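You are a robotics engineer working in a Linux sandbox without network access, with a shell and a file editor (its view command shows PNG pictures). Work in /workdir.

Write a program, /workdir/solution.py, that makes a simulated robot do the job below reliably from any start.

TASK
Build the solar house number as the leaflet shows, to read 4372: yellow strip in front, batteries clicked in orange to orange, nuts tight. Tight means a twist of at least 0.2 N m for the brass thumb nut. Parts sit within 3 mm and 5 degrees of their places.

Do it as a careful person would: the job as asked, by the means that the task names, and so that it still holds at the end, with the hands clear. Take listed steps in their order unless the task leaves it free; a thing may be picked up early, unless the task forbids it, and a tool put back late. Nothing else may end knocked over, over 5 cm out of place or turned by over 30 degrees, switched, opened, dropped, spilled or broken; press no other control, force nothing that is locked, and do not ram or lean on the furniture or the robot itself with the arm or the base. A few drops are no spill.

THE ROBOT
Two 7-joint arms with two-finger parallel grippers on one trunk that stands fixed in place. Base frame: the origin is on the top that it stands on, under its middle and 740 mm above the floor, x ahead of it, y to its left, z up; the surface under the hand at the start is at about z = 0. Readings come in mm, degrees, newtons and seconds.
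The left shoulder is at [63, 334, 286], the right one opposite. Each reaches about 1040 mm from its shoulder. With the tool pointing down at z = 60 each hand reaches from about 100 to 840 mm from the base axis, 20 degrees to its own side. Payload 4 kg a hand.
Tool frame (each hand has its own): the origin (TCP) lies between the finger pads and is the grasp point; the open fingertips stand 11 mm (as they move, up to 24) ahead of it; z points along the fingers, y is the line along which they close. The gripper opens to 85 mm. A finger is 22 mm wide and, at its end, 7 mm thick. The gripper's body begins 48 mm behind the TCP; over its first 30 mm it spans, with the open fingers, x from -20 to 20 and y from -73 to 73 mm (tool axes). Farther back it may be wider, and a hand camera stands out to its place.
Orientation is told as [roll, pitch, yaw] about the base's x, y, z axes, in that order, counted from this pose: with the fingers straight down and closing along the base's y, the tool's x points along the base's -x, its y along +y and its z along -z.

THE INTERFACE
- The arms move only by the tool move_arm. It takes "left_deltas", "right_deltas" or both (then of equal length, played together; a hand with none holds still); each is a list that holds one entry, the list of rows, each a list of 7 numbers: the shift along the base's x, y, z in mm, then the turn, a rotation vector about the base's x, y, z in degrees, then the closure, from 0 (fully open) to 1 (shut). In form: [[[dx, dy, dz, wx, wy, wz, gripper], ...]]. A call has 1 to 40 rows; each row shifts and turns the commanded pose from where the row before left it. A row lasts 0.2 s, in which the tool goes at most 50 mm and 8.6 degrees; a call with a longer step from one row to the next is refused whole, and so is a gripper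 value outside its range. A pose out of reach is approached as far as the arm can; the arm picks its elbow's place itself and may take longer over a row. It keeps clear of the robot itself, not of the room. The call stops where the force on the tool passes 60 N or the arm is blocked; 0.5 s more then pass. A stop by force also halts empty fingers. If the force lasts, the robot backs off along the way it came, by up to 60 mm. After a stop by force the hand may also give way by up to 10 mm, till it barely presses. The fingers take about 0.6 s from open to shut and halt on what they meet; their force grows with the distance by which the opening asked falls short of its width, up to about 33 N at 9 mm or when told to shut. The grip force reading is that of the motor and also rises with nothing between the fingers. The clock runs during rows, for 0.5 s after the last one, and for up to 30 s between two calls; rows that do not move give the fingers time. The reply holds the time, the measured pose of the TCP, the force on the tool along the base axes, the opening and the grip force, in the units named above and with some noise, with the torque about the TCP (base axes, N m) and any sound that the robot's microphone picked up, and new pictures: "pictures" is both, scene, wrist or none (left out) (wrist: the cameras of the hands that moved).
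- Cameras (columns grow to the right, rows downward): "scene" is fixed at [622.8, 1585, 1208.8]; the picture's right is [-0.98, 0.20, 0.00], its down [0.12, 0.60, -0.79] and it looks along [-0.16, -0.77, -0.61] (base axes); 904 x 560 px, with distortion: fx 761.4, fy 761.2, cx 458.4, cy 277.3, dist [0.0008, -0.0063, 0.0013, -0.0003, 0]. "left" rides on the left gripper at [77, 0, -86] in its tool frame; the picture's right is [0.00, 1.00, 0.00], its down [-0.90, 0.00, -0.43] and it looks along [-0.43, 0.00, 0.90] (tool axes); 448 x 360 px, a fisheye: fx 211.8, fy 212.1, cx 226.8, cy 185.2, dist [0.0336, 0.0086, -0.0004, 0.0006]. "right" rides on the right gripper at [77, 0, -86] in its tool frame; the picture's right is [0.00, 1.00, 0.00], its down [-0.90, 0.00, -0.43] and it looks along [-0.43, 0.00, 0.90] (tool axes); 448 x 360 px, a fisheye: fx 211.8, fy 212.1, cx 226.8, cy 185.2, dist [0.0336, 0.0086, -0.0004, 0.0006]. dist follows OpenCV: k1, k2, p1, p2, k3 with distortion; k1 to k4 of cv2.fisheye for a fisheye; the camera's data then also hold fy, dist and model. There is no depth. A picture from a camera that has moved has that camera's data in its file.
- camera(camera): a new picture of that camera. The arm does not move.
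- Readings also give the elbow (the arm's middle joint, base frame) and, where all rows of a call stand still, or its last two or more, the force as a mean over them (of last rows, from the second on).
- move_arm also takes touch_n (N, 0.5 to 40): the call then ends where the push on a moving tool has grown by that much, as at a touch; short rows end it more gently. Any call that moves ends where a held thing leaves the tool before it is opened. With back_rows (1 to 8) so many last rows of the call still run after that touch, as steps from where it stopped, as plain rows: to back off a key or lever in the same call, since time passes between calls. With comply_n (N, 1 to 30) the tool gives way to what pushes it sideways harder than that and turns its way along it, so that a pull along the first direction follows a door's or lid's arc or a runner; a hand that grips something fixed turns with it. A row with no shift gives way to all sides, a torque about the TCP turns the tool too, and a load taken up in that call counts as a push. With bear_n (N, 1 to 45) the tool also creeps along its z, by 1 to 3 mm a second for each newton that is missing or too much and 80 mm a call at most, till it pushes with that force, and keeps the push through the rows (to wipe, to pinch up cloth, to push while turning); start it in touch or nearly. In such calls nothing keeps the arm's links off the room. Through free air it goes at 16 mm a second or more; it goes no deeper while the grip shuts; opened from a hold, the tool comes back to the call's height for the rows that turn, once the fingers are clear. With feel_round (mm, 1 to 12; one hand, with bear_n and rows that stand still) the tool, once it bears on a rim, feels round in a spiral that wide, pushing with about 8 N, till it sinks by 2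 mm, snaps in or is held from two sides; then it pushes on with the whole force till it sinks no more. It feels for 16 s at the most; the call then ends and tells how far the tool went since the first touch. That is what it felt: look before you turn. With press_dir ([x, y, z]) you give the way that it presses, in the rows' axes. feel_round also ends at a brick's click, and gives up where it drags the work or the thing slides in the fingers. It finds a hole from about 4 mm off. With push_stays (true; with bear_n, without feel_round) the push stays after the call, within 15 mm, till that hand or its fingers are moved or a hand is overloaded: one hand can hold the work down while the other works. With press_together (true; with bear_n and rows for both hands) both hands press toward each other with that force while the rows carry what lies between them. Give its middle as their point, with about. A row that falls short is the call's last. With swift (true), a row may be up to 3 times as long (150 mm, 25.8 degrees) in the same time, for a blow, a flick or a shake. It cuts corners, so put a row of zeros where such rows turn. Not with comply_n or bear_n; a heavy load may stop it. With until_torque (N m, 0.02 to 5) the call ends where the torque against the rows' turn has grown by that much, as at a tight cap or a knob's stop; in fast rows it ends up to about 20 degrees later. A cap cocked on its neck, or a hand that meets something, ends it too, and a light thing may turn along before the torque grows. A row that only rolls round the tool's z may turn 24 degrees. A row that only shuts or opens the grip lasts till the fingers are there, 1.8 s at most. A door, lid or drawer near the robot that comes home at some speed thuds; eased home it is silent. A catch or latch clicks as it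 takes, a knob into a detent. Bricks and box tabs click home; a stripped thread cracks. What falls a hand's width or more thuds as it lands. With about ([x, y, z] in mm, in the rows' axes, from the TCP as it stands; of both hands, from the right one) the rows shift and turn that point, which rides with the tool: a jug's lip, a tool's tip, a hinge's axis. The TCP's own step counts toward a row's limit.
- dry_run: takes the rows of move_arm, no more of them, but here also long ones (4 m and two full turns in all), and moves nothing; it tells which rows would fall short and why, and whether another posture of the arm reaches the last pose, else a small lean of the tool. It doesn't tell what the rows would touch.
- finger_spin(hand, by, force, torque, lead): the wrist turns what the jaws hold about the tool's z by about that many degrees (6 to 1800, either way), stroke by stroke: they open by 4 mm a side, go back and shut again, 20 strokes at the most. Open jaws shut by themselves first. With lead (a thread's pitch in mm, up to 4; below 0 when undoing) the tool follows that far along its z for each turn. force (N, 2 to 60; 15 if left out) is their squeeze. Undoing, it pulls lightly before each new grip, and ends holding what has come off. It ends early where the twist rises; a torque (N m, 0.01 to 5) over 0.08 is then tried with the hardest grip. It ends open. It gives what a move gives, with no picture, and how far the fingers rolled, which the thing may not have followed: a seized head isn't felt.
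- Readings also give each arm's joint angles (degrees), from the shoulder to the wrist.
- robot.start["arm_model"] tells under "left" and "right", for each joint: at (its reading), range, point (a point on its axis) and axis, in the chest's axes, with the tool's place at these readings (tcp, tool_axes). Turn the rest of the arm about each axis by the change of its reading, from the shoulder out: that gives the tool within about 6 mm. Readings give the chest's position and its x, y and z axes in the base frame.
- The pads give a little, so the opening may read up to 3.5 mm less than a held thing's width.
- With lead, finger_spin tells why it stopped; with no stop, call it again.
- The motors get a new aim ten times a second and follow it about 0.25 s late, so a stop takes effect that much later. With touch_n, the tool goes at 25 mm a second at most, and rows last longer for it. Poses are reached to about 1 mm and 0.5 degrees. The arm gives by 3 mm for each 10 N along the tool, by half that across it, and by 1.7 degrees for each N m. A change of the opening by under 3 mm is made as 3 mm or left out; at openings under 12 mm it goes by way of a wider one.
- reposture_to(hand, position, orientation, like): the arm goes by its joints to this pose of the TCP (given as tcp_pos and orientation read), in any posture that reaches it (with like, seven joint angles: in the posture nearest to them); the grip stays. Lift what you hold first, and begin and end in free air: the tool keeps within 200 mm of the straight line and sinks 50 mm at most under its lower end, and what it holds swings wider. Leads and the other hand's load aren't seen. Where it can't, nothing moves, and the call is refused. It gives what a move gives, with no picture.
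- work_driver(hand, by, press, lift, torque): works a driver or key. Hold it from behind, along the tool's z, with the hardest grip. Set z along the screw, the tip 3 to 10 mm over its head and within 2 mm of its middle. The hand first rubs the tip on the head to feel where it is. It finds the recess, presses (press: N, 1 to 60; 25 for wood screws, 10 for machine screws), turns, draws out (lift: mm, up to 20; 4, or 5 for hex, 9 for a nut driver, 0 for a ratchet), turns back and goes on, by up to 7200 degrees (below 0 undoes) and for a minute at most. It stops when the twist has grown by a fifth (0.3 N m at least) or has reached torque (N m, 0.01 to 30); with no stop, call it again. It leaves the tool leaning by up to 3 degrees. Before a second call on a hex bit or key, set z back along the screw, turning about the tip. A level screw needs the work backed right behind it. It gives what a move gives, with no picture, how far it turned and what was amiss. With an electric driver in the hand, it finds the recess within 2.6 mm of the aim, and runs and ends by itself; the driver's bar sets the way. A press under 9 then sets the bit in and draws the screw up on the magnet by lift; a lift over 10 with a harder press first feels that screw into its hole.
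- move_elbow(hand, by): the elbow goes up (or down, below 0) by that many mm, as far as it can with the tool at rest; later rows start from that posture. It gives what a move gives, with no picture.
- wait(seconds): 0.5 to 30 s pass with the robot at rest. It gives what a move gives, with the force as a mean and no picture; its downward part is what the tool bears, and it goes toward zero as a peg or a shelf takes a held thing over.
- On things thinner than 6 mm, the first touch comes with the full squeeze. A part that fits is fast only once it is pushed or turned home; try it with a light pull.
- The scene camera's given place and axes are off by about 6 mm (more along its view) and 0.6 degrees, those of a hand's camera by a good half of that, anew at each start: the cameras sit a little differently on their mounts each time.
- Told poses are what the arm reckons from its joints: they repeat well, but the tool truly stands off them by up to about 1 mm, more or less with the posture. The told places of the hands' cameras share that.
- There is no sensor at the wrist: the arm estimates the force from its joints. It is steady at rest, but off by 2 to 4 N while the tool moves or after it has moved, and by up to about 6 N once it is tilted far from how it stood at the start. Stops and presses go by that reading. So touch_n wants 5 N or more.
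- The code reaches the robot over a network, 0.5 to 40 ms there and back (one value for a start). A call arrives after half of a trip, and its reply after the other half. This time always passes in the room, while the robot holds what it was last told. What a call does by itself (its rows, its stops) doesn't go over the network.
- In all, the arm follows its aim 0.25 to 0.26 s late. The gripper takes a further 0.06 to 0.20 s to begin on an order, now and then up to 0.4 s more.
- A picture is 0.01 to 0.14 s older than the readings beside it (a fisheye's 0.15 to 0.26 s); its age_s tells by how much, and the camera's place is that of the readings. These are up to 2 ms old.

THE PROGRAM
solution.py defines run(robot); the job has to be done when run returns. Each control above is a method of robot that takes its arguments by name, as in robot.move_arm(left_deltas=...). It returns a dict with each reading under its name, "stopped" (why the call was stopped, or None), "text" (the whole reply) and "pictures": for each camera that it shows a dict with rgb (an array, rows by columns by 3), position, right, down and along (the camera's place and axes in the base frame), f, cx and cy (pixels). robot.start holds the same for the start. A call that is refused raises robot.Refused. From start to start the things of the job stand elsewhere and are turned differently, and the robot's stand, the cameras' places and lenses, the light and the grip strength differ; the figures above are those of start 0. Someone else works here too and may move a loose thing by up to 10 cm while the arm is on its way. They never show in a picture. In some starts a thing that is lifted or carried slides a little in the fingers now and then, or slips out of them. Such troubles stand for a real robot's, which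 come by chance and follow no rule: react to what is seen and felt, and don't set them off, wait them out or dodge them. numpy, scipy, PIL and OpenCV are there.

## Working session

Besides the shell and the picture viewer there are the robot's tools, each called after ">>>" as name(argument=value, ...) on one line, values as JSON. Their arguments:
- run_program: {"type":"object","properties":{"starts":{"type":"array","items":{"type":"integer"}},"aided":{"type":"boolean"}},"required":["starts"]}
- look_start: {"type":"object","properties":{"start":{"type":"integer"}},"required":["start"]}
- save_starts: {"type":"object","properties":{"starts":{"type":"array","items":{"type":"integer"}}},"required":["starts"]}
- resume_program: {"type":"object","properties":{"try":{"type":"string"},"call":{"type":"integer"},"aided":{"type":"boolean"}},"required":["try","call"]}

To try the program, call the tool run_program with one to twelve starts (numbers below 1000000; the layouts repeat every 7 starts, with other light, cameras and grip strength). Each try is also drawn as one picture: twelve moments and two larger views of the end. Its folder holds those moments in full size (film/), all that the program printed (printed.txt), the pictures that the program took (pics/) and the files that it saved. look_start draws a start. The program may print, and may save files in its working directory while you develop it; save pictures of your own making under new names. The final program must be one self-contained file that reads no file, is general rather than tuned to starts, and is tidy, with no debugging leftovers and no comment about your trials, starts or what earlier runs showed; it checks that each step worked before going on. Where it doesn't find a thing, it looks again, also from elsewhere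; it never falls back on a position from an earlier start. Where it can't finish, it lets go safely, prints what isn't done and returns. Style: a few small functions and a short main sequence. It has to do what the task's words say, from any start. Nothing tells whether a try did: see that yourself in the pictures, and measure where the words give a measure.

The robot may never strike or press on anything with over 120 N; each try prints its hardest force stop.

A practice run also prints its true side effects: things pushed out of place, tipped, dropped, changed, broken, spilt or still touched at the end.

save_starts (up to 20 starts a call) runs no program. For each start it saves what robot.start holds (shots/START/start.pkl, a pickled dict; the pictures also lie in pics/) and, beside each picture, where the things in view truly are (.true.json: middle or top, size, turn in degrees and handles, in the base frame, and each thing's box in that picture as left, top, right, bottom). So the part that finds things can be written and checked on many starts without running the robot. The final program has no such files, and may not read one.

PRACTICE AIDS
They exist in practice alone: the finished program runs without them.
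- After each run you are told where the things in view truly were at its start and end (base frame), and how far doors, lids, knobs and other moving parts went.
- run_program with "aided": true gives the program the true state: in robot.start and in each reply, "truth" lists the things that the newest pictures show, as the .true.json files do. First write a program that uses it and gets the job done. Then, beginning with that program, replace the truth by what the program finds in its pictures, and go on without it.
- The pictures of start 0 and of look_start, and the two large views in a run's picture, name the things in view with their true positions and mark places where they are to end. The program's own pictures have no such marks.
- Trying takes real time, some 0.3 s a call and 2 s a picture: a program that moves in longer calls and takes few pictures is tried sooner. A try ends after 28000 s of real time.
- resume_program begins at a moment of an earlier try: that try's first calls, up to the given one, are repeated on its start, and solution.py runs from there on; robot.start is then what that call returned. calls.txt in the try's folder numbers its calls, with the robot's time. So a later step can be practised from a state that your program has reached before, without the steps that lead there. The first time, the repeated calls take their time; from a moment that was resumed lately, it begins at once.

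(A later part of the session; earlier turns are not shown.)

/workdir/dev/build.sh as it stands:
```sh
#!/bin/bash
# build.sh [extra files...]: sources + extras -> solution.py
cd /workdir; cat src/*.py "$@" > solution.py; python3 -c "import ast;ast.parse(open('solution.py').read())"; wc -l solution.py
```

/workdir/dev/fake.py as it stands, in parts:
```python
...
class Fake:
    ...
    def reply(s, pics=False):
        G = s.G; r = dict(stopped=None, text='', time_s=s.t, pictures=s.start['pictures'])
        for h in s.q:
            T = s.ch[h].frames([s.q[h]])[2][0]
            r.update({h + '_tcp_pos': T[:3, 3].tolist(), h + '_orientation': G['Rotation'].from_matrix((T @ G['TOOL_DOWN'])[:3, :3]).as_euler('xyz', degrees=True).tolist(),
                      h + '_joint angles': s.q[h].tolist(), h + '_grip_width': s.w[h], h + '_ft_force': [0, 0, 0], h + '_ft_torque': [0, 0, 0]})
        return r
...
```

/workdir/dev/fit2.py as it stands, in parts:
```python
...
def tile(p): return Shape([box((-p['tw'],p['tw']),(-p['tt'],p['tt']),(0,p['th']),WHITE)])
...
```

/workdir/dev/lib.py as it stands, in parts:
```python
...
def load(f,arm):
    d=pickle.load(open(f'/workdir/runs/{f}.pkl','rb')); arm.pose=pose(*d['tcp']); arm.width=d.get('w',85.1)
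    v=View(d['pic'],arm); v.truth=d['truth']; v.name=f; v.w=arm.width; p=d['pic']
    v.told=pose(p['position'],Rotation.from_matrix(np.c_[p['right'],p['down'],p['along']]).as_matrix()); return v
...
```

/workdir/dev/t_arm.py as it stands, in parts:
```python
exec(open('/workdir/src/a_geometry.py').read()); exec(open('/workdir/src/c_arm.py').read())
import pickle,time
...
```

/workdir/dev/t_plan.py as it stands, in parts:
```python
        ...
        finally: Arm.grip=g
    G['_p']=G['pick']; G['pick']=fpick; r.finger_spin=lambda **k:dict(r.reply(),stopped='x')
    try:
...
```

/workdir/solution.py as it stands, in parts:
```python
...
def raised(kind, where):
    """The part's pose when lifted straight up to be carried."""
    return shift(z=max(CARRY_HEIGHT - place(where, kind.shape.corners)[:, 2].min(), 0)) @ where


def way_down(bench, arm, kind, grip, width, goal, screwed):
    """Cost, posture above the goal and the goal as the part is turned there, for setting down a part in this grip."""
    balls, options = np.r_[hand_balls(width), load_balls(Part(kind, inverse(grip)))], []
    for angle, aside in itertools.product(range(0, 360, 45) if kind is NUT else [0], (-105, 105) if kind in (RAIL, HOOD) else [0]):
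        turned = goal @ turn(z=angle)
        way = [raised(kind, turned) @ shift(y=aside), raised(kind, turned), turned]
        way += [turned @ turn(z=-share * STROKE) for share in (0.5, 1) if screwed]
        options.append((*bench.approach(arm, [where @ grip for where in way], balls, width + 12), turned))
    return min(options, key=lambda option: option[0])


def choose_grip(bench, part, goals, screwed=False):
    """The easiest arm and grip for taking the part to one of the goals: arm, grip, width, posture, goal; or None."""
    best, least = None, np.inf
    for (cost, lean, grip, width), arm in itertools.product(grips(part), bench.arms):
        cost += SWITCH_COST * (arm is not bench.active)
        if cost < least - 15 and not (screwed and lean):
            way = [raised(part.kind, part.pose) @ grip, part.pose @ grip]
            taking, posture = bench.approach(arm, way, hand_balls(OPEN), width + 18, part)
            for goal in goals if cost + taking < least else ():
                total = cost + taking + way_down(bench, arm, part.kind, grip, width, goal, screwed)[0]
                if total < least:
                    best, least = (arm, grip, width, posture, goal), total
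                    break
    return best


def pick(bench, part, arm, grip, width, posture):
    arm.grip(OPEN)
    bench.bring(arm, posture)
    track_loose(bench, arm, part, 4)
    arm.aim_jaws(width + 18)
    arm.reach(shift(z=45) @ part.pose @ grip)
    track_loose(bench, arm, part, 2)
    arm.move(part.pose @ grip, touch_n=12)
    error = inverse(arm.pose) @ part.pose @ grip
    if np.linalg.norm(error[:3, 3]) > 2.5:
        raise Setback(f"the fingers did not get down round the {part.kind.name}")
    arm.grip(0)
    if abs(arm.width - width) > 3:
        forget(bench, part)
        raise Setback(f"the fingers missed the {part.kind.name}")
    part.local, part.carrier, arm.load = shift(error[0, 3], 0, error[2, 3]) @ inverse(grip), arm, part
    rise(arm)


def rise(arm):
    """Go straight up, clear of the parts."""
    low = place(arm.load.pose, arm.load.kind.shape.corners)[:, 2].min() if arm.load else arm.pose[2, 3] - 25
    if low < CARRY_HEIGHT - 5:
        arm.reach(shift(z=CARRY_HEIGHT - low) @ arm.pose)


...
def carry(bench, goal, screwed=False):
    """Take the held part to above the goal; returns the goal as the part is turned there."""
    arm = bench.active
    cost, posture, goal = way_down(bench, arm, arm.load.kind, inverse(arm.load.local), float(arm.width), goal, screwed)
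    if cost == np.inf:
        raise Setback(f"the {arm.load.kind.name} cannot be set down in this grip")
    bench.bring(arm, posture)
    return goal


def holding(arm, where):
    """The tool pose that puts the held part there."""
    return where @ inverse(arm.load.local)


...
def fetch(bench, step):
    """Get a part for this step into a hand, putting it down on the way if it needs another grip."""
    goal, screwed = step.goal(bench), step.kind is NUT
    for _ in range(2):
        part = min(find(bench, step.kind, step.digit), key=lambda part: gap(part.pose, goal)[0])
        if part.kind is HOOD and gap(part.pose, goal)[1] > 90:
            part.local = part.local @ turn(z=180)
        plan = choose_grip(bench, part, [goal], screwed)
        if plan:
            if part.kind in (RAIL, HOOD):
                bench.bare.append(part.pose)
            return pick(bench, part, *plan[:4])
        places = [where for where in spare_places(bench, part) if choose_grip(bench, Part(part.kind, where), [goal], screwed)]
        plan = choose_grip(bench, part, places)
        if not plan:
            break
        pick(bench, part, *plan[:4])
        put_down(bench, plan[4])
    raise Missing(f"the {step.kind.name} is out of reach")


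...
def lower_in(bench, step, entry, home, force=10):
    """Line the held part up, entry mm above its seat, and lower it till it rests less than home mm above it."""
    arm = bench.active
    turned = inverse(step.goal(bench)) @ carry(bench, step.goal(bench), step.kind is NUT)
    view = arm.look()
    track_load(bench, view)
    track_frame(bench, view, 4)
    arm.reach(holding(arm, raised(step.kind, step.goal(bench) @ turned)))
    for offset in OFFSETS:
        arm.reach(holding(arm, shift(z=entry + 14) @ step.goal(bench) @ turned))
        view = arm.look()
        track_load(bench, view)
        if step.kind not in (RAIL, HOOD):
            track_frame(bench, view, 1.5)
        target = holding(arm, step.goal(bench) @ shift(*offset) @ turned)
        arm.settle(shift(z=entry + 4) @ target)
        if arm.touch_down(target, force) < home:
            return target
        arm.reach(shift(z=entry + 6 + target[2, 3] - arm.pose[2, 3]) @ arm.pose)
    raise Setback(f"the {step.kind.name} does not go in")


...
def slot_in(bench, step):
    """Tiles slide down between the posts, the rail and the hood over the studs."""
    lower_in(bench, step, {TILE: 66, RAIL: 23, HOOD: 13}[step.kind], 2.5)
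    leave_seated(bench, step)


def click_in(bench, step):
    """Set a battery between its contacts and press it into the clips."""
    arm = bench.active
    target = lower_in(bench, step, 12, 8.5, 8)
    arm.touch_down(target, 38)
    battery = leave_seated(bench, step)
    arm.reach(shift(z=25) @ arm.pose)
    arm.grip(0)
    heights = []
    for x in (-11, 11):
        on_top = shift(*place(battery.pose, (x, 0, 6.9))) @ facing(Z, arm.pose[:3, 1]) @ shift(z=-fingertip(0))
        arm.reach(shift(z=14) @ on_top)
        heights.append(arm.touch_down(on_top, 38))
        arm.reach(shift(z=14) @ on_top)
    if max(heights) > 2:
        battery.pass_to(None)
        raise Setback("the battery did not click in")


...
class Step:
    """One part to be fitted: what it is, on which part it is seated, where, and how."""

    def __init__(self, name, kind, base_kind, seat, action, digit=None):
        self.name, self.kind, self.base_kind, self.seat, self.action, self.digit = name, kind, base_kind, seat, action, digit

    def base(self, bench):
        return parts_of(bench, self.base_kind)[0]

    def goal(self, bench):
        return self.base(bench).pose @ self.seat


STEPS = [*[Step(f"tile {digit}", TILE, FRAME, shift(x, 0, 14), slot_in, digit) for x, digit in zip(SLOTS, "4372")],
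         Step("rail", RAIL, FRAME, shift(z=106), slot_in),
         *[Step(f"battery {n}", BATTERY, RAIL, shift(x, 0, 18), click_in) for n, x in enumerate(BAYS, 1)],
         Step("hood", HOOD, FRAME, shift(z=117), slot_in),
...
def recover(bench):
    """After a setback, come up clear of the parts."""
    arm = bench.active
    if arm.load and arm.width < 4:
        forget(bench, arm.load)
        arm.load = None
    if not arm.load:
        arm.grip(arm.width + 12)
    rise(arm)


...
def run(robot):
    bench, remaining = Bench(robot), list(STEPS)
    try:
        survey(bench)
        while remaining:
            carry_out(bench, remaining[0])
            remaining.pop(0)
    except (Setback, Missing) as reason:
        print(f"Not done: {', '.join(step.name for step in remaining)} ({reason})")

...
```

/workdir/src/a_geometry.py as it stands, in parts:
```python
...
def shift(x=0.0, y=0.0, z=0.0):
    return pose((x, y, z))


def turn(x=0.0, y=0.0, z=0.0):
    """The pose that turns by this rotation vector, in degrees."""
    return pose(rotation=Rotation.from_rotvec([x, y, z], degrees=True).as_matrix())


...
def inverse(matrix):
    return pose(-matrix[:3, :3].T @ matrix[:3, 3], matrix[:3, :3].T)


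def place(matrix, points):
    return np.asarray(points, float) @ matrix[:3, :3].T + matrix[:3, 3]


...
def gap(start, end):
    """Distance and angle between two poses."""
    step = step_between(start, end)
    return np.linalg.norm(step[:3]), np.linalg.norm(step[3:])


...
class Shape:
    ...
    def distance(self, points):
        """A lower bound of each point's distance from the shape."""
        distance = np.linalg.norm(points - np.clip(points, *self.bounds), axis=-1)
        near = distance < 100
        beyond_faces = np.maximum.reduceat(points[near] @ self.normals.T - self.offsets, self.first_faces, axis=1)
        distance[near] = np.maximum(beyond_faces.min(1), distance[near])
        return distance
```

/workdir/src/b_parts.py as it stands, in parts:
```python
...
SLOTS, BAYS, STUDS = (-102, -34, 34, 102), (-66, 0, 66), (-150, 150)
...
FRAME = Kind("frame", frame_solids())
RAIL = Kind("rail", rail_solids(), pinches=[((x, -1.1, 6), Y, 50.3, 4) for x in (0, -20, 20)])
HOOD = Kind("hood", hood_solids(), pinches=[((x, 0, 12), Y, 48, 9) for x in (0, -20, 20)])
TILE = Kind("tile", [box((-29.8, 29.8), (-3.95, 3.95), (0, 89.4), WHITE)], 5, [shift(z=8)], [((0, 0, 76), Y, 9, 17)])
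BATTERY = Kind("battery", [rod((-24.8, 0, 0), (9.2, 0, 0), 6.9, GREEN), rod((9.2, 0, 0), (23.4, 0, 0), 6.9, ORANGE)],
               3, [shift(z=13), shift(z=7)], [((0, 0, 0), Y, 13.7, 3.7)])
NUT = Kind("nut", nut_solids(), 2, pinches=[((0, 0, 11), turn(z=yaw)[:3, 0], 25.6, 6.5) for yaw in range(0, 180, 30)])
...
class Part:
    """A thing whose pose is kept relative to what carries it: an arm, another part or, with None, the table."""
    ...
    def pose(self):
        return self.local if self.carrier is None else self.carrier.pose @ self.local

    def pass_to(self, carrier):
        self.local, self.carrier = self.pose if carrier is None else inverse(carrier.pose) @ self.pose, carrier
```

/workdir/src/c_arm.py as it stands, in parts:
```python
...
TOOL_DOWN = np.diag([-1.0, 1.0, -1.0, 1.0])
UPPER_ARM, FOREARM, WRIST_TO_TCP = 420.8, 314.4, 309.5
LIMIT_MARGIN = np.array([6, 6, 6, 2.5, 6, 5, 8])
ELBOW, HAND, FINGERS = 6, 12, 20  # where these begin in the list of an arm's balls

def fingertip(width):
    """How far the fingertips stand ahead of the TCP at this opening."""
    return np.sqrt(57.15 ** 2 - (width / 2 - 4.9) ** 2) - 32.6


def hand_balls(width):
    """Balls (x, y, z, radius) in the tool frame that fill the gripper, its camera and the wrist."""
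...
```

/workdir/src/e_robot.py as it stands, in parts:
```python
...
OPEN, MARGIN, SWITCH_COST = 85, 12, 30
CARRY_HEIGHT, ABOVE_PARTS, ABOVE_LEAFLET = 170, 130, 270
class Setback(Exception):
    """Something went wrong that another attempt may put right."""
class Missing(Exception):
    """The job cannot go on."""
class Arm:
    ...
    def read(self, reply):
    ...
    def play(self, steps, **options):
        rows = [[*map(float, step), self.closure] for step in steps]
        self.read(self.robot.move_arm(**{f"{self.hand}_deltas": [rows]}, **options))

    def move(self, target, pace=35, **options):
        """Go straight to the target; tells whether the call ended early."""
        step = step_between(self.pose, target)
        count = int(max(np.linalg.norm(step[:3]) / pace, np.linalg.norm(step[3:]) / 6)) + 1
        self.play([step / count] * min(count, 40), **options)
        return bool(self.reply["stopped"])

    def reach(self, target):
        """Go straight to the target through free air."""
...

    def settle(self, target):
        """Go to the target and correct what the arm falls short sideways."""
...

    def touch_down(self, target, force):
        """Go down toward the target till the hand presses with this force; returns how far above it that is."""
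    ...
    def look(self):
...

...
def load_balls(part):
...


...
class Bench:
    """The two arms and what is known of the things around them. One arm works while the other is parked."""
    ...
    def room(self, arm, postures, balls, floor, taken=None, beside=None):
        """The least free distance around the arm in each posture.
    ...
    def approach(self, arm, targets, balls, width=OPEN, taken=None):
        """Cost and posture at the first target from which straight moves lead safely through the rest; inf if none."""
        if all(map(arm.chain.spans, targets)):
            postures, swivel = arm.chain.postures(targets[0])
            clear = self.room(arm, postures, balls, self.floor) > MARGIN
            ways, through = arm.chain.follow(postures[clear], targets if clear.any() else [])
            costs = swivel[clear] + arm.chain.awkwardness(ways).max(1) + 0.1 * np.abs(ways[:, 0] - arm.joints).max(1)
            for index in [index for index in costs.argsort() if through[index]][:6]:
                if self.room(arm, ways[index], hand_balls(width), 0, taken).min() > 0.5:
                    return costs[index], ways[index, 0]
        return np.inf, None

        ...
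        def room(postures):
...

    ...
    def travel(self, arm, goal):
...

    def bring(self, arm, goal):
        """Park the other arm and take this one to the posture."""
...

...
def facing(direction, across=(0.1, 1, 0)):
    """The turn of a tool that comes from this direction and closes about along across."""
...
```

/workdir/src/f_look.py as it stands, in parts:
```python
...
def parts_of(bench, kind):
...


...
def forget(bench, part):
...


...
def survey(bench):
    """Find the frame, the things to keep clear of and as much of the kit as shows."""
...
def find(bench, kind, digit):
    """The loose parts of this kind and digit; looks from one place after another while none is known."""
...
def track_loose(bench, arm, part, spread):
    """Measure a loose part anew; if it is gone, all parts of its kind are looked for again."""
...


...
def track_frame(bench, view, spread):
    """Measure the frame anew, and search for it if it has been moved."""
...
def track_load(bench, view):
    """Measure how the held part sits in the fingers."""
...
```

```bash
cd /workdir; cat > src/g_job.py <<'E'


# ---------------------------------------------------------------- handling parts

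LEANS = (0, -10, 10, -20, 20, -32, 32, -45, 45)
OFFSETS = ((0, 0), (0, 0), (1.3, 0), (-1.3, 0), (0, 1.3), (0, -1.3))
ROOM_TO_TAKE, ROOM_TO_LET_GO = 18, 10
STROKE, TIGHT = 200, 0.32


def grips(part):
    """Ways to pinch the part from above, the plainest first: cost, tool pose in the part's frame and width."""
    options = []
    for (point, across, width, bite), side, lean in itertools.product(part.kind.pinches, (1, -1), LEANS):
        across, sine = side * part.pose[:3, :3] @ across, np.sin(np.radians(lean))
        if abs(across[2]) < 0.4:
            depth = (bite - PAD * abs(sine) * (1 - abs(sine))) / np.sqrt(1 - sine ** 2) - fingertip(width)
            tool = shift(*place(part.pose, point)) @ facing(Z - across[2] * across, across) @ turn(y=lean)
            options.append((3 * abs(lean) + 2 * abs(point[0]), inverse(part.pose) @ tool @ shift(PAD * sine, 0, depth), width))
    return sorted(options, key=lambda option: option[0])


def raised(kind, where):
    """The part's pose when lifted straight up to be carried."""
    return shift(z=max(CARRY_HEIGHT - place(where, kind.shape.corners)[:, 2].min(), 0)) @ where


def way_down(bench, arm, kind, grip, width, goal, screwed):
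    """Cost, posture above the goal and the goal as the part is turned there, for setting down a part in this grip."""
    balls, options = np.r_[hand_balls(width), load_balls(Part(kind, inverse(grip)))], [(np.inf, None, goal)]
    angles, asides = range(0, 360, 45) if kind is NUT else [0], (-105, 105) if kind in (RAIL, HOOD) else [0]
    for angle, aside in itertools.product(angles, asides) if not screwed or grip[2, 2] < -0.99 else ():
        turned = goal @ turn(z=angle)
        way = [raised(kind, turned) @ shift(y=aside), raised(kind, turned), turned]
        way += [turned @ turn(z=-share * STROKE) for share in (0.5, 1) if screwed]
        options.append((*bench.approach(arm, [where @ grip for where in way], balls, width + ROOM_TO_LET_GO), turned))
    return min(options, key=lambda option: option[0])


def choose_grip(bench, part, goals, screwed=False):
    """The easiest arm and grip for taking the part to one of the goals: arm, grip, width, posture, goal; or None."""
    best, least = None, np.inf
    for (cost, grip, width), arm in itertools.product(grips(part), bench.arms):
        cost += SWITCH_COST * (arm is not bench.active)
        if cost < least - 15 and not (screwed and grip[2, 2] > -0.99):
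            way, opening = [raised(part.kind, part.pose) @ grip, part.pose @ grip], width + ROOM_TO_TAKE
            taking, posture = bench.approach(arm, way, hand_balls(opening), opening, part)
            for goal in goals if cost + taking < least else ():
                total = cost + taking + way_down(bench, arm, part.kind, grip, width, goal, screwed)[0]
                if total < least:
                    best, least = (arm, grip, width, posture, goal), total
                    break
    return best


def pick(bench, part, arm, grip, width, posture):
    arm.grip(width + ROOM_TO_TAKE)
    bench.bring(arm, posture)
    track_loose(bench, arm, part, 4)
    arm.reach(shift(z=45) @ part.pose @ grip)
    track_loose(bench, arm, part, 2)
    arm.move(part.pose @ grip, touch_n=12)
    error = inverse(arm.pose) @ part.pose @ grip
    if np.linalg.norm(error[:3, 3]) > 2.5:
        raise Setback(f"the fingers did not get down round the {part.kind.name}")
    arm.grip(0)
    if abs(arm.width - width) > 3:
        forget(bench, part)
        raise Setback(f"the fingers missed the {part.kind.name}")
    bench.bare.append(Part(part.kind, part.pose))
    part.local, part.carrier, arm.load = shift(error[0, 3], 0, error[2, 3]) @ inverse(grip), arm, part
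    rise(arm)


def rise(arm):
    """Go straight up, clear of the parts."""
    low = place(arm.load.pose, arm.load.kind.shape.corners)[:, 2].min() if arm.load else arm.pose[2, 3] - 25
    if low < CARRY_HEIGHT - 5:
        arm.reach(shift(z=CARRY_HEIGHT - low) @ arm.pose)


def let_go(arm, carrier, where):
    part, arm.load = arm.load, None
    part.carrier, part.local = carrier, where
    arm.grip(arm.width + ROOM_TO_LET_GO)
    return part


def carry(bench, goal, screwed=False):
    """Take the held part to above the goal; returns how it is turned there against the goal."""
    arm = bench.active
    cost, posture, turned = way_down(bench, arm, arm.load.kind, inverse(arm.load.local), float(arm.width), goal, screwed)
    if cost == np.inf:
        raise Setback(f"the {arm.load.kind.name} cannot be set down in this grip")
    bench.bring(arm, posture)
    return inverse(goal) @ turned


def holding(arm, where):
    """The tool pose that puts the held part there."""
    return where @ inverse(arm.load.local)


def spare_places(bench, part):
    """Places for the part that its like, or the rail and the hood, have left bare."""
    places = [bare.pose for bare in bench.bare if bare.kind is part.kind]
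    places += [bare.pose @ shift(x) @ part.kind.rests[-1] for bare in bench.bare for x in (0, -70, 70, -130, 130)
               if bare.kind in (RAIL, HOOD) and part.kind in (BATTERY, NUT)]
    return [where for where in places if all(
        other.kind.shape.distance(place(inverse(other.pose) @ where, part.kind.shape.corners)).min() > 12
        for other in bench.parts if other is not part)]


def put_down(bench, goal):
    arm = bench.active
    goal = goal @ carry(bench, goal)
    track_load(bench, arm.look())
    arm.settle(holding(arm, shift(z=25) @ goal))
    arm.touch_down(holding(arm, goal), 8)
    let_go(arm, None, goal)
    rise(arm)


def fetch(bench, step):
    """Get a part for this step into a hand, putting it down on the way if it needs another grip."""
    goal, screwed = step.goal(bench), step.kind is NUT
    for _ in range(2):
        parts = sorted(find(bench, step.kind, step.digit), key=lambda part: gap(part.pose, goal)[0])
        for part in parts:
            if part.kind is HOOD and gap(part.pose, goal)[1] > 90:
                part.local = part.local @ turn(z=180)
            plan = choose_grip(bench, part, [goal], screwed)
            if plan:
                return pick(bench, part, *plan[:4])
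        places = [where for where in spare_places(bench, parts[0])
                  if choose_grip(bench, Part(step.kind, where), [goal], screwed)]
        plan = choose_grip(bench, parts[0], places)
        if not plan:
            break
        pick(bench, parts[0], *plan[:4])
        put_down(bench, plan[4])
    raise Missing(f"the {step.kind.name} is out of reach")


# ---------------------------------------------------------------- the steps of the leaflet

def line_up(bench, step, entry):
    """Hold the part just over where it enters, entry mm above its seat, at one small offset after another.

    Yields the tool pose at which the part would be seated.
    """
    arm = bench.active
    turned = carry(bench, step.goal(bench), step.kind is NUT)
    view = arm.look()
    track_load(bench, view)
    track_frame(bench, view, 4)
    arm.reach(holding(arm, raised(step.kind, step.goal(bench) @ turned)))
    for offset in OFFSETS:
        arm.reach(holding(arm, shift(z=entry + 14) @ step.goal(bench) @ turned))
        view = arm.look()
        track_load(bench, view)
        if step.kind not in (RAIL, HOOD):
            track_frame(bench, view, 1.5)
        target = holding(arm, step.goal(bench) @ shift(*offset) @ turned)
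        arm.settle(shift(z=entry + 4) @ target)
        yield target
        arm.reach(shift(z=entry + 6 + target[2, 3] - arm.pose[2, 3]) @ arm.pose)
    raise Setback(f"the {step.kind.name} does not go in")


def slot_in(bench, step):
    """Tiles slide down between the posts, the rail and the hood over the studs."""
    for target in line_up(bench, step, {TILE: 66, RAIL: 23, HOOD: 13}[step.kind]):
        if bench.active.touch_down(target, 10) < 2.5:
            return let_go(bench.active, step.base(bench), step.seat)


def press_home(arm, battery):
    """Press on the battery with shut fingertips; tells whether it is down in its clips."""
    arm.reach(shift(z=25) @ arm.pose)
    arm.grip(0)
    lowest = np.clip(-20 * arm.pose[2, 0], -1, 1) * PAD, 0, fingertip(0)
    on_top = shift(*place(battery.pose, (0, 0, 6.9)) - place(arm.pose, lowest)) @ arm.pose
    arm.reach(shift(z=12) @ on_top)
    height = arm.touch_down(on_top, 38)
    arm.reach(shift(z=20) @ on_top)
    return height < 2


def click_in(bench, step):
    """Set a battery between its contacts and press it into the clips."""
    arm = bench.active
    for target in line_up(bench, step, 12):
        if arm.touch_down(target, 8) < 8.5:
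            arm.touch_down(target, 38)
            battery = let_go(arm, step.base(bench), step.seat)
            if press_home(arm, battery):
                return
            battery.pass_to(None)
            raise Setback("the battery did not click in")


def start_thread(arm, target):
    """Feel the held nut onto its stud and give it a first turn; tells whether it then resists a light pull."""
    arm.touch_down(target, 6)
    arm.play(np.zeros((3, 6)), bear_n=10, feel_round=3, press_dir=[0, 0, -1])
    rows, centre = np.tile([0, 0, 0, 0, 0, -STROKE / 10], (10, 1)), arm.load.pose[:3, 3] - arm.pose[:3, 3]
    arm.play(rows, bear_n=8, press_dir=[0, 0, -1], about=centre.tolist())
    height = arm.pose[2, 3]
    arm.move(shift(z=3) @ arm.pose, pace=1)
    caught = arm.pose[2, 3] - height < 1.5
    arm.move(shift(z=8 * (not caught) + height - arm.pose[2, 3]) @ arm.pose)
    if not caught:
        arm.play(-rows)
    return caught


def screw_on(bench, step):
    """Start a nut on its stud, run it down and tighten it."""
    arm = bench.active
    for target in line_up(bench, step, 6):
        if start_thread(arm, target):
            break
    centre = place(arm.load.pose, (0, 0, 0))
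    let_go(arm, step.base(bench), step.seat)
    for _ in range(8):
        grip = shift(*centre[:2], arm.pose[2, 3]) @ facing(Z, target[:3, 1])
        arm.reach(grip @ turn(z=STROKE / 2))
        arm.reach(grip)
        arm.read(arm.robot.finger_spin(hand=arm.hand, by=720, torque=TIGHT, lead=1))
        if arm.reply["stopped"]:
            return


class Step:
    """One part to be fitted: what it is, on which part it is seated, where, and how."""

    def __init__(self, name, kind, base_kind, seat, action, digit=None):
        self.name, self.kind, self.base_kind, self.seat, self.action, self.digit = name, kind, base_kind, seat, action, digit

    def base(self, bench):
        return parts_of(bench, self.base_kind)[0]

    def goal(self, bench):
        return self.base(bench).pose @ self.seat


STEPS = [*[Step(f"tile {digit}", TILE, FRAME, shift(x, 0, 14), slot_in, digit) for x, digit in zip(SLOTS, "4372")],
         Step("rail", RAIL, FRAME, shift(z=106), slot_in),
         *[Step(f"battery {n}", BATTERY, RAIL, shift(x, 0, 18), click_in) for n, x in enumerate(BAYS, 1)],
         Step("hood", HOOD, FRAME, shift(z=117), slot_in),
         *[Step(f"nut {n}", NUT, FRAME, shift(x, 0, 123), screw_on) for n, x in enumerate(STUDS, 1)]]


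def recover(bench):
    """After a setback, come up clear of the parts."""
    arm = bench.active
    if arm.load and arm.width < 4:
        forget(bench, arm.load)
        arm.load = None
    if not arm.load:
        arm.grip(arm.width + ROOM_TO_LET_GO)
    rise(arm)


def carry_out(bench, step):
    for attempt in range(8):
        try:
            if attempt:
                recover(bench)
            if not bench.active.load:
                fetch(bench, step)
            step.action(bench, step)
            return rise(bench.active)
        except Setback as setback:
            reason = setback
    raise Missing(reason)


def run(robot):
    bench, remaining = Bench(robot), list(STEPS)
    try:
        survey(bench)
        while remaining:
            carry_out(bench, remaining[0])
            remaining.pop(0)
        bench.travel(bench.active, bench.active.parked)
    except (Setback, Missing) as reason:
        print(f"Not done: {', '.join(step.name for step in remaining)} ({reason})")
E
python3 - <<'E'
s=open('src/c_arm.py').read()
s=s.replace("UPPER_ARM, FOREARM, WRIST_TO_TCP = 420.8, 314.4, 309.5\n","UPPER_ARM, FOREARM, WRIST_TO_TCP = 420.8, 314.4, 309.5\nPAD = 10  # half the width of a finger pad\n")
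open('src/c_arm.py','w').write(s)
s=open('src/b_parts.py').read()
s=s.replace("[((0, 0, 0), Y, 13.7, 3.7)])","[((0, 0, 0), Y, 13.7, 3.7), ((0, 0, 0), X, 49.5, 3.7)])")
open('src/b_parts.py','w').write(s)
s=open('src/e_robot.py').read()
s=s.replace("clear = self.room(arm, postures, balls, self.floor) > MARGIN","clear = self.room(arm, postures, balls, self.floor) > MARGIN / 2")
open('src/e_robot.py','w').write(s)
s=open('dev/t_plan.py').read()
s=s.replace("    G['_p']=G['pick']","    G['start_thread']=lambda arm,T:(arm.reach(T),arm.play(np.tile([0,0,0,0,0,-20.],(10,1))),True)[2]\n    G['_p']=G['pick']")
open('dev/t_plan.py','w').write(s)
E
dev/build.sh dev/hooks.py; timeout 550 python3 dev/t_plan.py 0 1 2 3 4 5 6 2>&1 | cut -c1-700
```

```text
1389 solution.py
start 0 cpu 10 robot 274 parked [np.float64(-110.0), np.float64(-0.0)] vias [0, 0, 0, 0, 0, 0, 0, 0, 0, 0, 0, 0, 0, 0, 0, 0, 0, 0, 1, 0, 0, 0, 1, 0, 0, 0]
    tile left lean 0 | tile left lean 0 | tile left lean 0 | tile left lean 0 | rail right lean 0 | battery right lean 0 | battery right lean 0 | battery left lean 32 | hood left lean 0 | nut left lean 0 | nut right lean 0
MISSING the nut cannot be set down in this grip
start 1 cpu 52 robot 282 parked [np.float64(-110.0), np.float64(20.0)] vias [0, 0, 0, 0, 0, 0, 0, 0, 0, 0, 0, 0, 1, 1, 1, 1, 1, 1, 0, 0, 1, 0, 0, 0, 1, 2]
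    tile left lean 0 | tile left lean 0 | tile left lean 0 | tile left lean 0 | rail right lean 10 | battery right lean 10 | battery right lean 0 | battery right lean 0 | hood right lean 0 | nut right lean 0 | nut left lean 0 | nut left lean 10 | SETBACK no free way for the arm | SETBACK the nut cannot be set down in this grip | SETBACK the nut cannot be set down in this grip | SETBACK the nut cannot be set down in this grip | SETBACK the nut cannot be set down in this grip | SETBACK the nut cannot be set down in this grip | SETBACK the nut cannot be set down in this grip | SETBACK the nut cannot be set down in this grip
start 2 cpu 48 robot 406 parked [np.float64(-110.0), np.float64(-110.0)] vias [0, 0, 0, 0, 1, 0, 0, 0, 0, 0, 0, 0, 0, 2, 1, 1, 2, 0, 0, 1, 0, 1, 0, 0, 0, 0, 0, 2, 1, 0, 0, 1, 0]
    tile left lean 0 | tile right lean 10 | tile left lean 0 | tile left lean 0 | rail left lean 0 | battery left lean 0 | battery left lean 10 | SETBACK no free way for the arm | battery right lean 45 | hood left lean 0 | nut left lean 20 | nut right lean 0 | nut right lean 45 | nut left lean 0
start 3 cpu 10 robot 274 parked [np.float64(-110.0), np.float64(-110.0)] vias [0, 0, 0, 0, 0, 0, 0, 0, 0, 1, 1, 1, 0, 0, 0, 0, 0, 0, 1, 0, 1, 0, 0]
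    tile left lean 0 | tile left lean 0 | tile left lean 0 | tile left lean 0 | rail left lean 45 | battery left lean 0 | battery left lean 0 | battery left lean 0 | hood left lean 0 | nut left lean 0 | nut left lean 0
start 4 cpu 71 robot 357 parked [np.float64(-110.0), np.float64(-110.0)] vias [0, 0, 0, 0, 0, 0, 0, 0, 0, 0, 0, 0, 1, 0, 0, 0, 0, 0, 0, 1, 0, 0, 1, 0, 0, 0, 1, 0, 0, 0, 0, 0]
    tile left lean 0 | tile left lean 10 | tile left lean 0 | tile right lean 10 | rail left lean 10 | battery left lean 10 | battery left lean 10 | battery right lean 32 | hood right lean 0 | nut right lean 32 | nut left lean 0 | nut right lean 10 | nut right lean 0
start 5 cpu 9 robot 293 parked [np.float64(-110.0), np.float64(-110.0)] vias [0, 0, 0, 0, 0, 0, 0, 0, 0, 0, 0, 0, 0, 0, 0, 0, 0, 0, 0, 0, 0, 0, 1, 0, 0]
    tile left lean 0 | tile left lean 10 | tile left lean 0 | tile left lean 0 | rail right lean 0 | battery left lean 0 | battery left lean 0 | battery left lean 0 | hood left lean 0 | nut left lean 0 | nut left lean 0
start 6 cpu 9 robot 296 parked [np.float64(-110.0), np.float64(-110.0)] vias [0, 0, 0, 0, 0, 0, 0, 0, 0, 0, 0, 0, 0, 0, 0, 0, 0, 0, 0, 0, 0, 0, 1, 0, 0]
    tile left lean 0 | tile left lean 0 | tile left lean 0 | tile left lean 0 | rail right lean 10 | battery left lean 0 | battery left lean 0 | battery left lean 0 | hood left lean 0 | nut left lean 0 | nut left lean 0
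```

>>> run_program(starts=[3,5,2], aided=true)

```text
start 3: the program ran to its end; ended at 324 s after 191 calls; force stops 0; side effects: sign cell0 is still touched; picture: runs/018_start3/film.png
truly, at the start (base frame, mm): house number frame middle [301.0, 294.0, 65.0], turned -89.0 degrees; number four tile middle [314.0, 611.0, 53.0], turned -105.0 degrees; number three tile middle [198.0, 604.0, 53.0], turned -105.0 degrees; number seven tile middle [335.0, 688.0, 53.0], turned -105.0 degrees; number two tile middle [239.0, 754.0, 53.0], turned -105.0 degrees; lamp rail middle [176.0, 300.0, 11.0], turned -97.0 degrees; solar panel hood middle [349.0, -108.0, 12.0], turned -108.0 degrees; solar light battery middle [112.0, 78.0, 13.0], turned 33.0 degrees; solar light battery middle [135.0, 42.0, 13.0], turned -147.0 degrees; solar light battery middle [158.0, 7.0, 13.0], turned 33.0 degrees; brass thumb nut middle [140.0, -104.0, 8.0], turned -104.0 degrees; brass thumb nut middle [225.0, -186.0, 8.0], turned -69.0 degrees; number five tile middle [219.0, 679.0, 53.0], turned -105.0 degrees; grooved tile rack middle [272.0, 664.0, 11.0], turned -105.0 degrees; cell rest middle [135.0, 42.0, 4.0], turned -57.0 degrees; leaflet middle [545.0, 413.0, 133.0], turned -107.0 degrees
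truly, at the end (base frame, mm): house number frame middle [301.0, 294.0, 65.0], turned -89.0 degrees; number four tile middle [299.0, 397.0, 59.0], turned -89.0 degrees; number three tile middle [300.0, 327.0, 59.0], turned -88.0 degrees; number seven tile middle [301.0, 259.0, 59.0], turned -89.0 degrees; number two tile middle [302.0, 191.0, 59.0], turned -88.0 degrees; lamp rail middle [301.0, 293.0, 117.0], turned -89.0 degrees; solar panel hood middle [349.0, -108.0, 12.0], turned -108.0 degrees; solar light battery middle [300.0, 361.0, 182.0], turned -89.0 degrees; solar light battery middle [135.0, 43.0, 13.0], turned -146.0 degrees; solar light battery middle [158.0, 8.0, 13.0], turned 34.0 degrees; brass thumb nut middle [140.0, -104.0, 8.0], turned -104.0 degrees; brass thumb nut middle [225.0, -186.0, 8.0], turned -69.0 degrees; leaflet middle [545.0, 413.0, 133.0], turned -107.0 degrees; number five tile middle [219.0, 679.0, 53.0], turned -105.0 degrees; grooved tile rack middle [272.0, 664.0, 11.0], turned -105.0 degrees; cell rest middle [135.0, 43.0, 4.0], turned -56.0 degrees
Not done: battery 1, battery 2, battery 3, hood, nut 1, nut 2 (the battery cannot be set down in this grip)

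start 5: the program ran to its end; ended at 538 s after 345 calls; force stops 0; side effects: none; picture: runs/018_start5/film.png
truly, at the start (base frame, mm): house number frame middle [340.0, 297.0, 65.0], turned -103.0 degrees; number four tile middle [224.0, 618.0, 53.0], turned -61.0 degrees; number three tile middle [147.0, 531.0, 53.0], turned -61.0 degrees; number seven tile middle [185.0, 687.0, 53.0], turned -61.0 degrees; number two tile middle [71.0, 667.0, 53.0], turned -61.0 degrees; lamp rail middle [200.0, 294.0, 11.0], turned -96.0 degrees; solar panel hood middle [314.0, -109.0, 12.0], turned -85.0 degrees; solar light battery middle [143.0, 68.0, 13.0], turned -15.0 degrees; solar light battery middle [132.0, 28.0, 13.0], turned 165.0 degrees; solar light battery middle [121.0, -13.0, 13.0], turned -15.0 degrees; brass thumb nut middle [174.0, -103.0, 8.0], turned -109.0 degrees; brass thumb nut middle [242.0, -108.0, 8.0], turned -98.0 degrees; grooved tile rack middle [157.0, 626.0, 11.0], turned -61.0 degrees; number five tile middle [109.0, 599.0, 53.0], turned -61.0 degrees; cell rest middle [132.0, 28.0, 4.0], turned -105.0 degrees; leaflet middle [622.0, 347.0, 133.0], turned -93.0 degrees
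truly, at the end (base frame, mm): house number frame middle [340.0, 297.0, 65.0], turned -103.0 degrees; number four tile middle [363.0, 397.0, 59.0], turned -103.0 degrees; number three tile middle [347.0, 331.0, 59.0], turned -104.0 degrees; number seven tile middle [332.0, 265.0, 59.0], turned -103.0 degrees; number two tile middle [316.0, 198.0, 59.0], turned -104.0 degrees; lamp rail middle [339.0, 298.0, 117.0], turned -103.0 degrees; solar panel hood middle [314.0, -109.0, 12.0], turned -85.0 degrees; solar light battery middle [356.0, 362.0, 124.0], turned -103.0 degrees; solar light battery middle [341.0, 298.0, 124.0], turned -104.0 degrees; solar light battery middle [326.0, 234.0, 124.0], turned -104.0 degrees; brass thumb nut middle [174.0, -103.0, 8.0], turned -109.0 degrees; brass thumb nut middle [242.0, -108.0, 8.0], turned -98.0 degrees; cell rest middle [133.0, 27.0, 4.0], turned -106.0 degrees; wall plug box middle [660.0, -250.0, 20.0], turned -83.0 degrees
Not done: hood, nut 1, nut 2 (the hood is no longer where it was)

start 2: the program ran to its end; ended at 371 s after 209 calls; force stops 0; side effects: sign seven is still touched; picture: runs/018_start2/film.png
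truly, at the start (base frame, mm): house number frame middle [250.0, 48.0, 65.0], turned -72.0 degrees; number four tile middle [337.0, 372.0, 53.0], turned -91.0 degrees; number three tile middle [226.0, 335.0, 53.0], turned -91.0 degrees; number seven tile middle [338.0, 452.0, 53.0], turned -91.0 degrees; number two tile middle [228.0, 491.0, 53.0], turned -91.0 degrees; lamp rail middle [108.0, 58.0, 11.0], turned -92.0 degrees; solar panel hood middle [278.0, -310.0, 12.0], turned -87.0 degrees; solar light battery middle [0.0, -156.0, 13.0], turned 19.0 degrees; solar light battery middle [14.0, -196.0, 13.0], turned -161.0 degrees; solar light battery middle [28.0, -235.0, 13.0], turned 19.0 degrees; brass thumb nut middle [124.0, -264.0, 8.0], turned -116.0 degrees; brass thumb nut middle [6.0, -393.0, 8.0], turned -109.0 degrees; leaflet middle [531.0, 50.0, 133.0], turned -88.0 degrees; number five tile middle [227.0, 413.0, 53.0], turned -91.0 degrees; grooved tile rack middle [283.0, 413.0, 11.0], turned -91.0 degrees
truly, at the end (base frame, mm): house number frame middle [250.0, 48.0, 65.0], turned -72.0 degrees; number four tile middle [218.0, 144.0, 59.0], turned -71.0 degrees; number three tile middle [239.0, 80.0, 59.0], turned -71.0 degrees; number seven tile middle [205.0, 108.0, 282.0], turned -51.0 degrees; number two tile middle [228.0, 491.0, 53.0], turned -91.0 degrees; lamp rail middle [108.0, 58.0, 11.0], turned -92.0 degrees; solar panel hood middle [278.0, -310.0, 12.0], turned -87.0 degrees; solar light battery middle [0.0, -156.0, 13.0], turned 19.0 degrees; solar light battery middle [14.0, -196.0, 13.0], turned -161.0 degrees; solar light battery middle [28.0, -235.0, 13.0], turned 19.0 degrees; brass thumb nut middle [124.0, -264.0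, 8.0], turned -116.0 degrees; brass thumb nut middle [6.0, -393.0, 8.0], turned -109.0 degrees; leaflet middle [531.0, 50.0, 133.0], turned -88.0 degrees; number five tile middle [227.0, 413.0, 53.0], turned -91.0 degrees
Not done: tile 7, tile 2, rail, battery 1, battery 2, battery 3, hood, nut 1, nut 2 (the frame has been moved)
```

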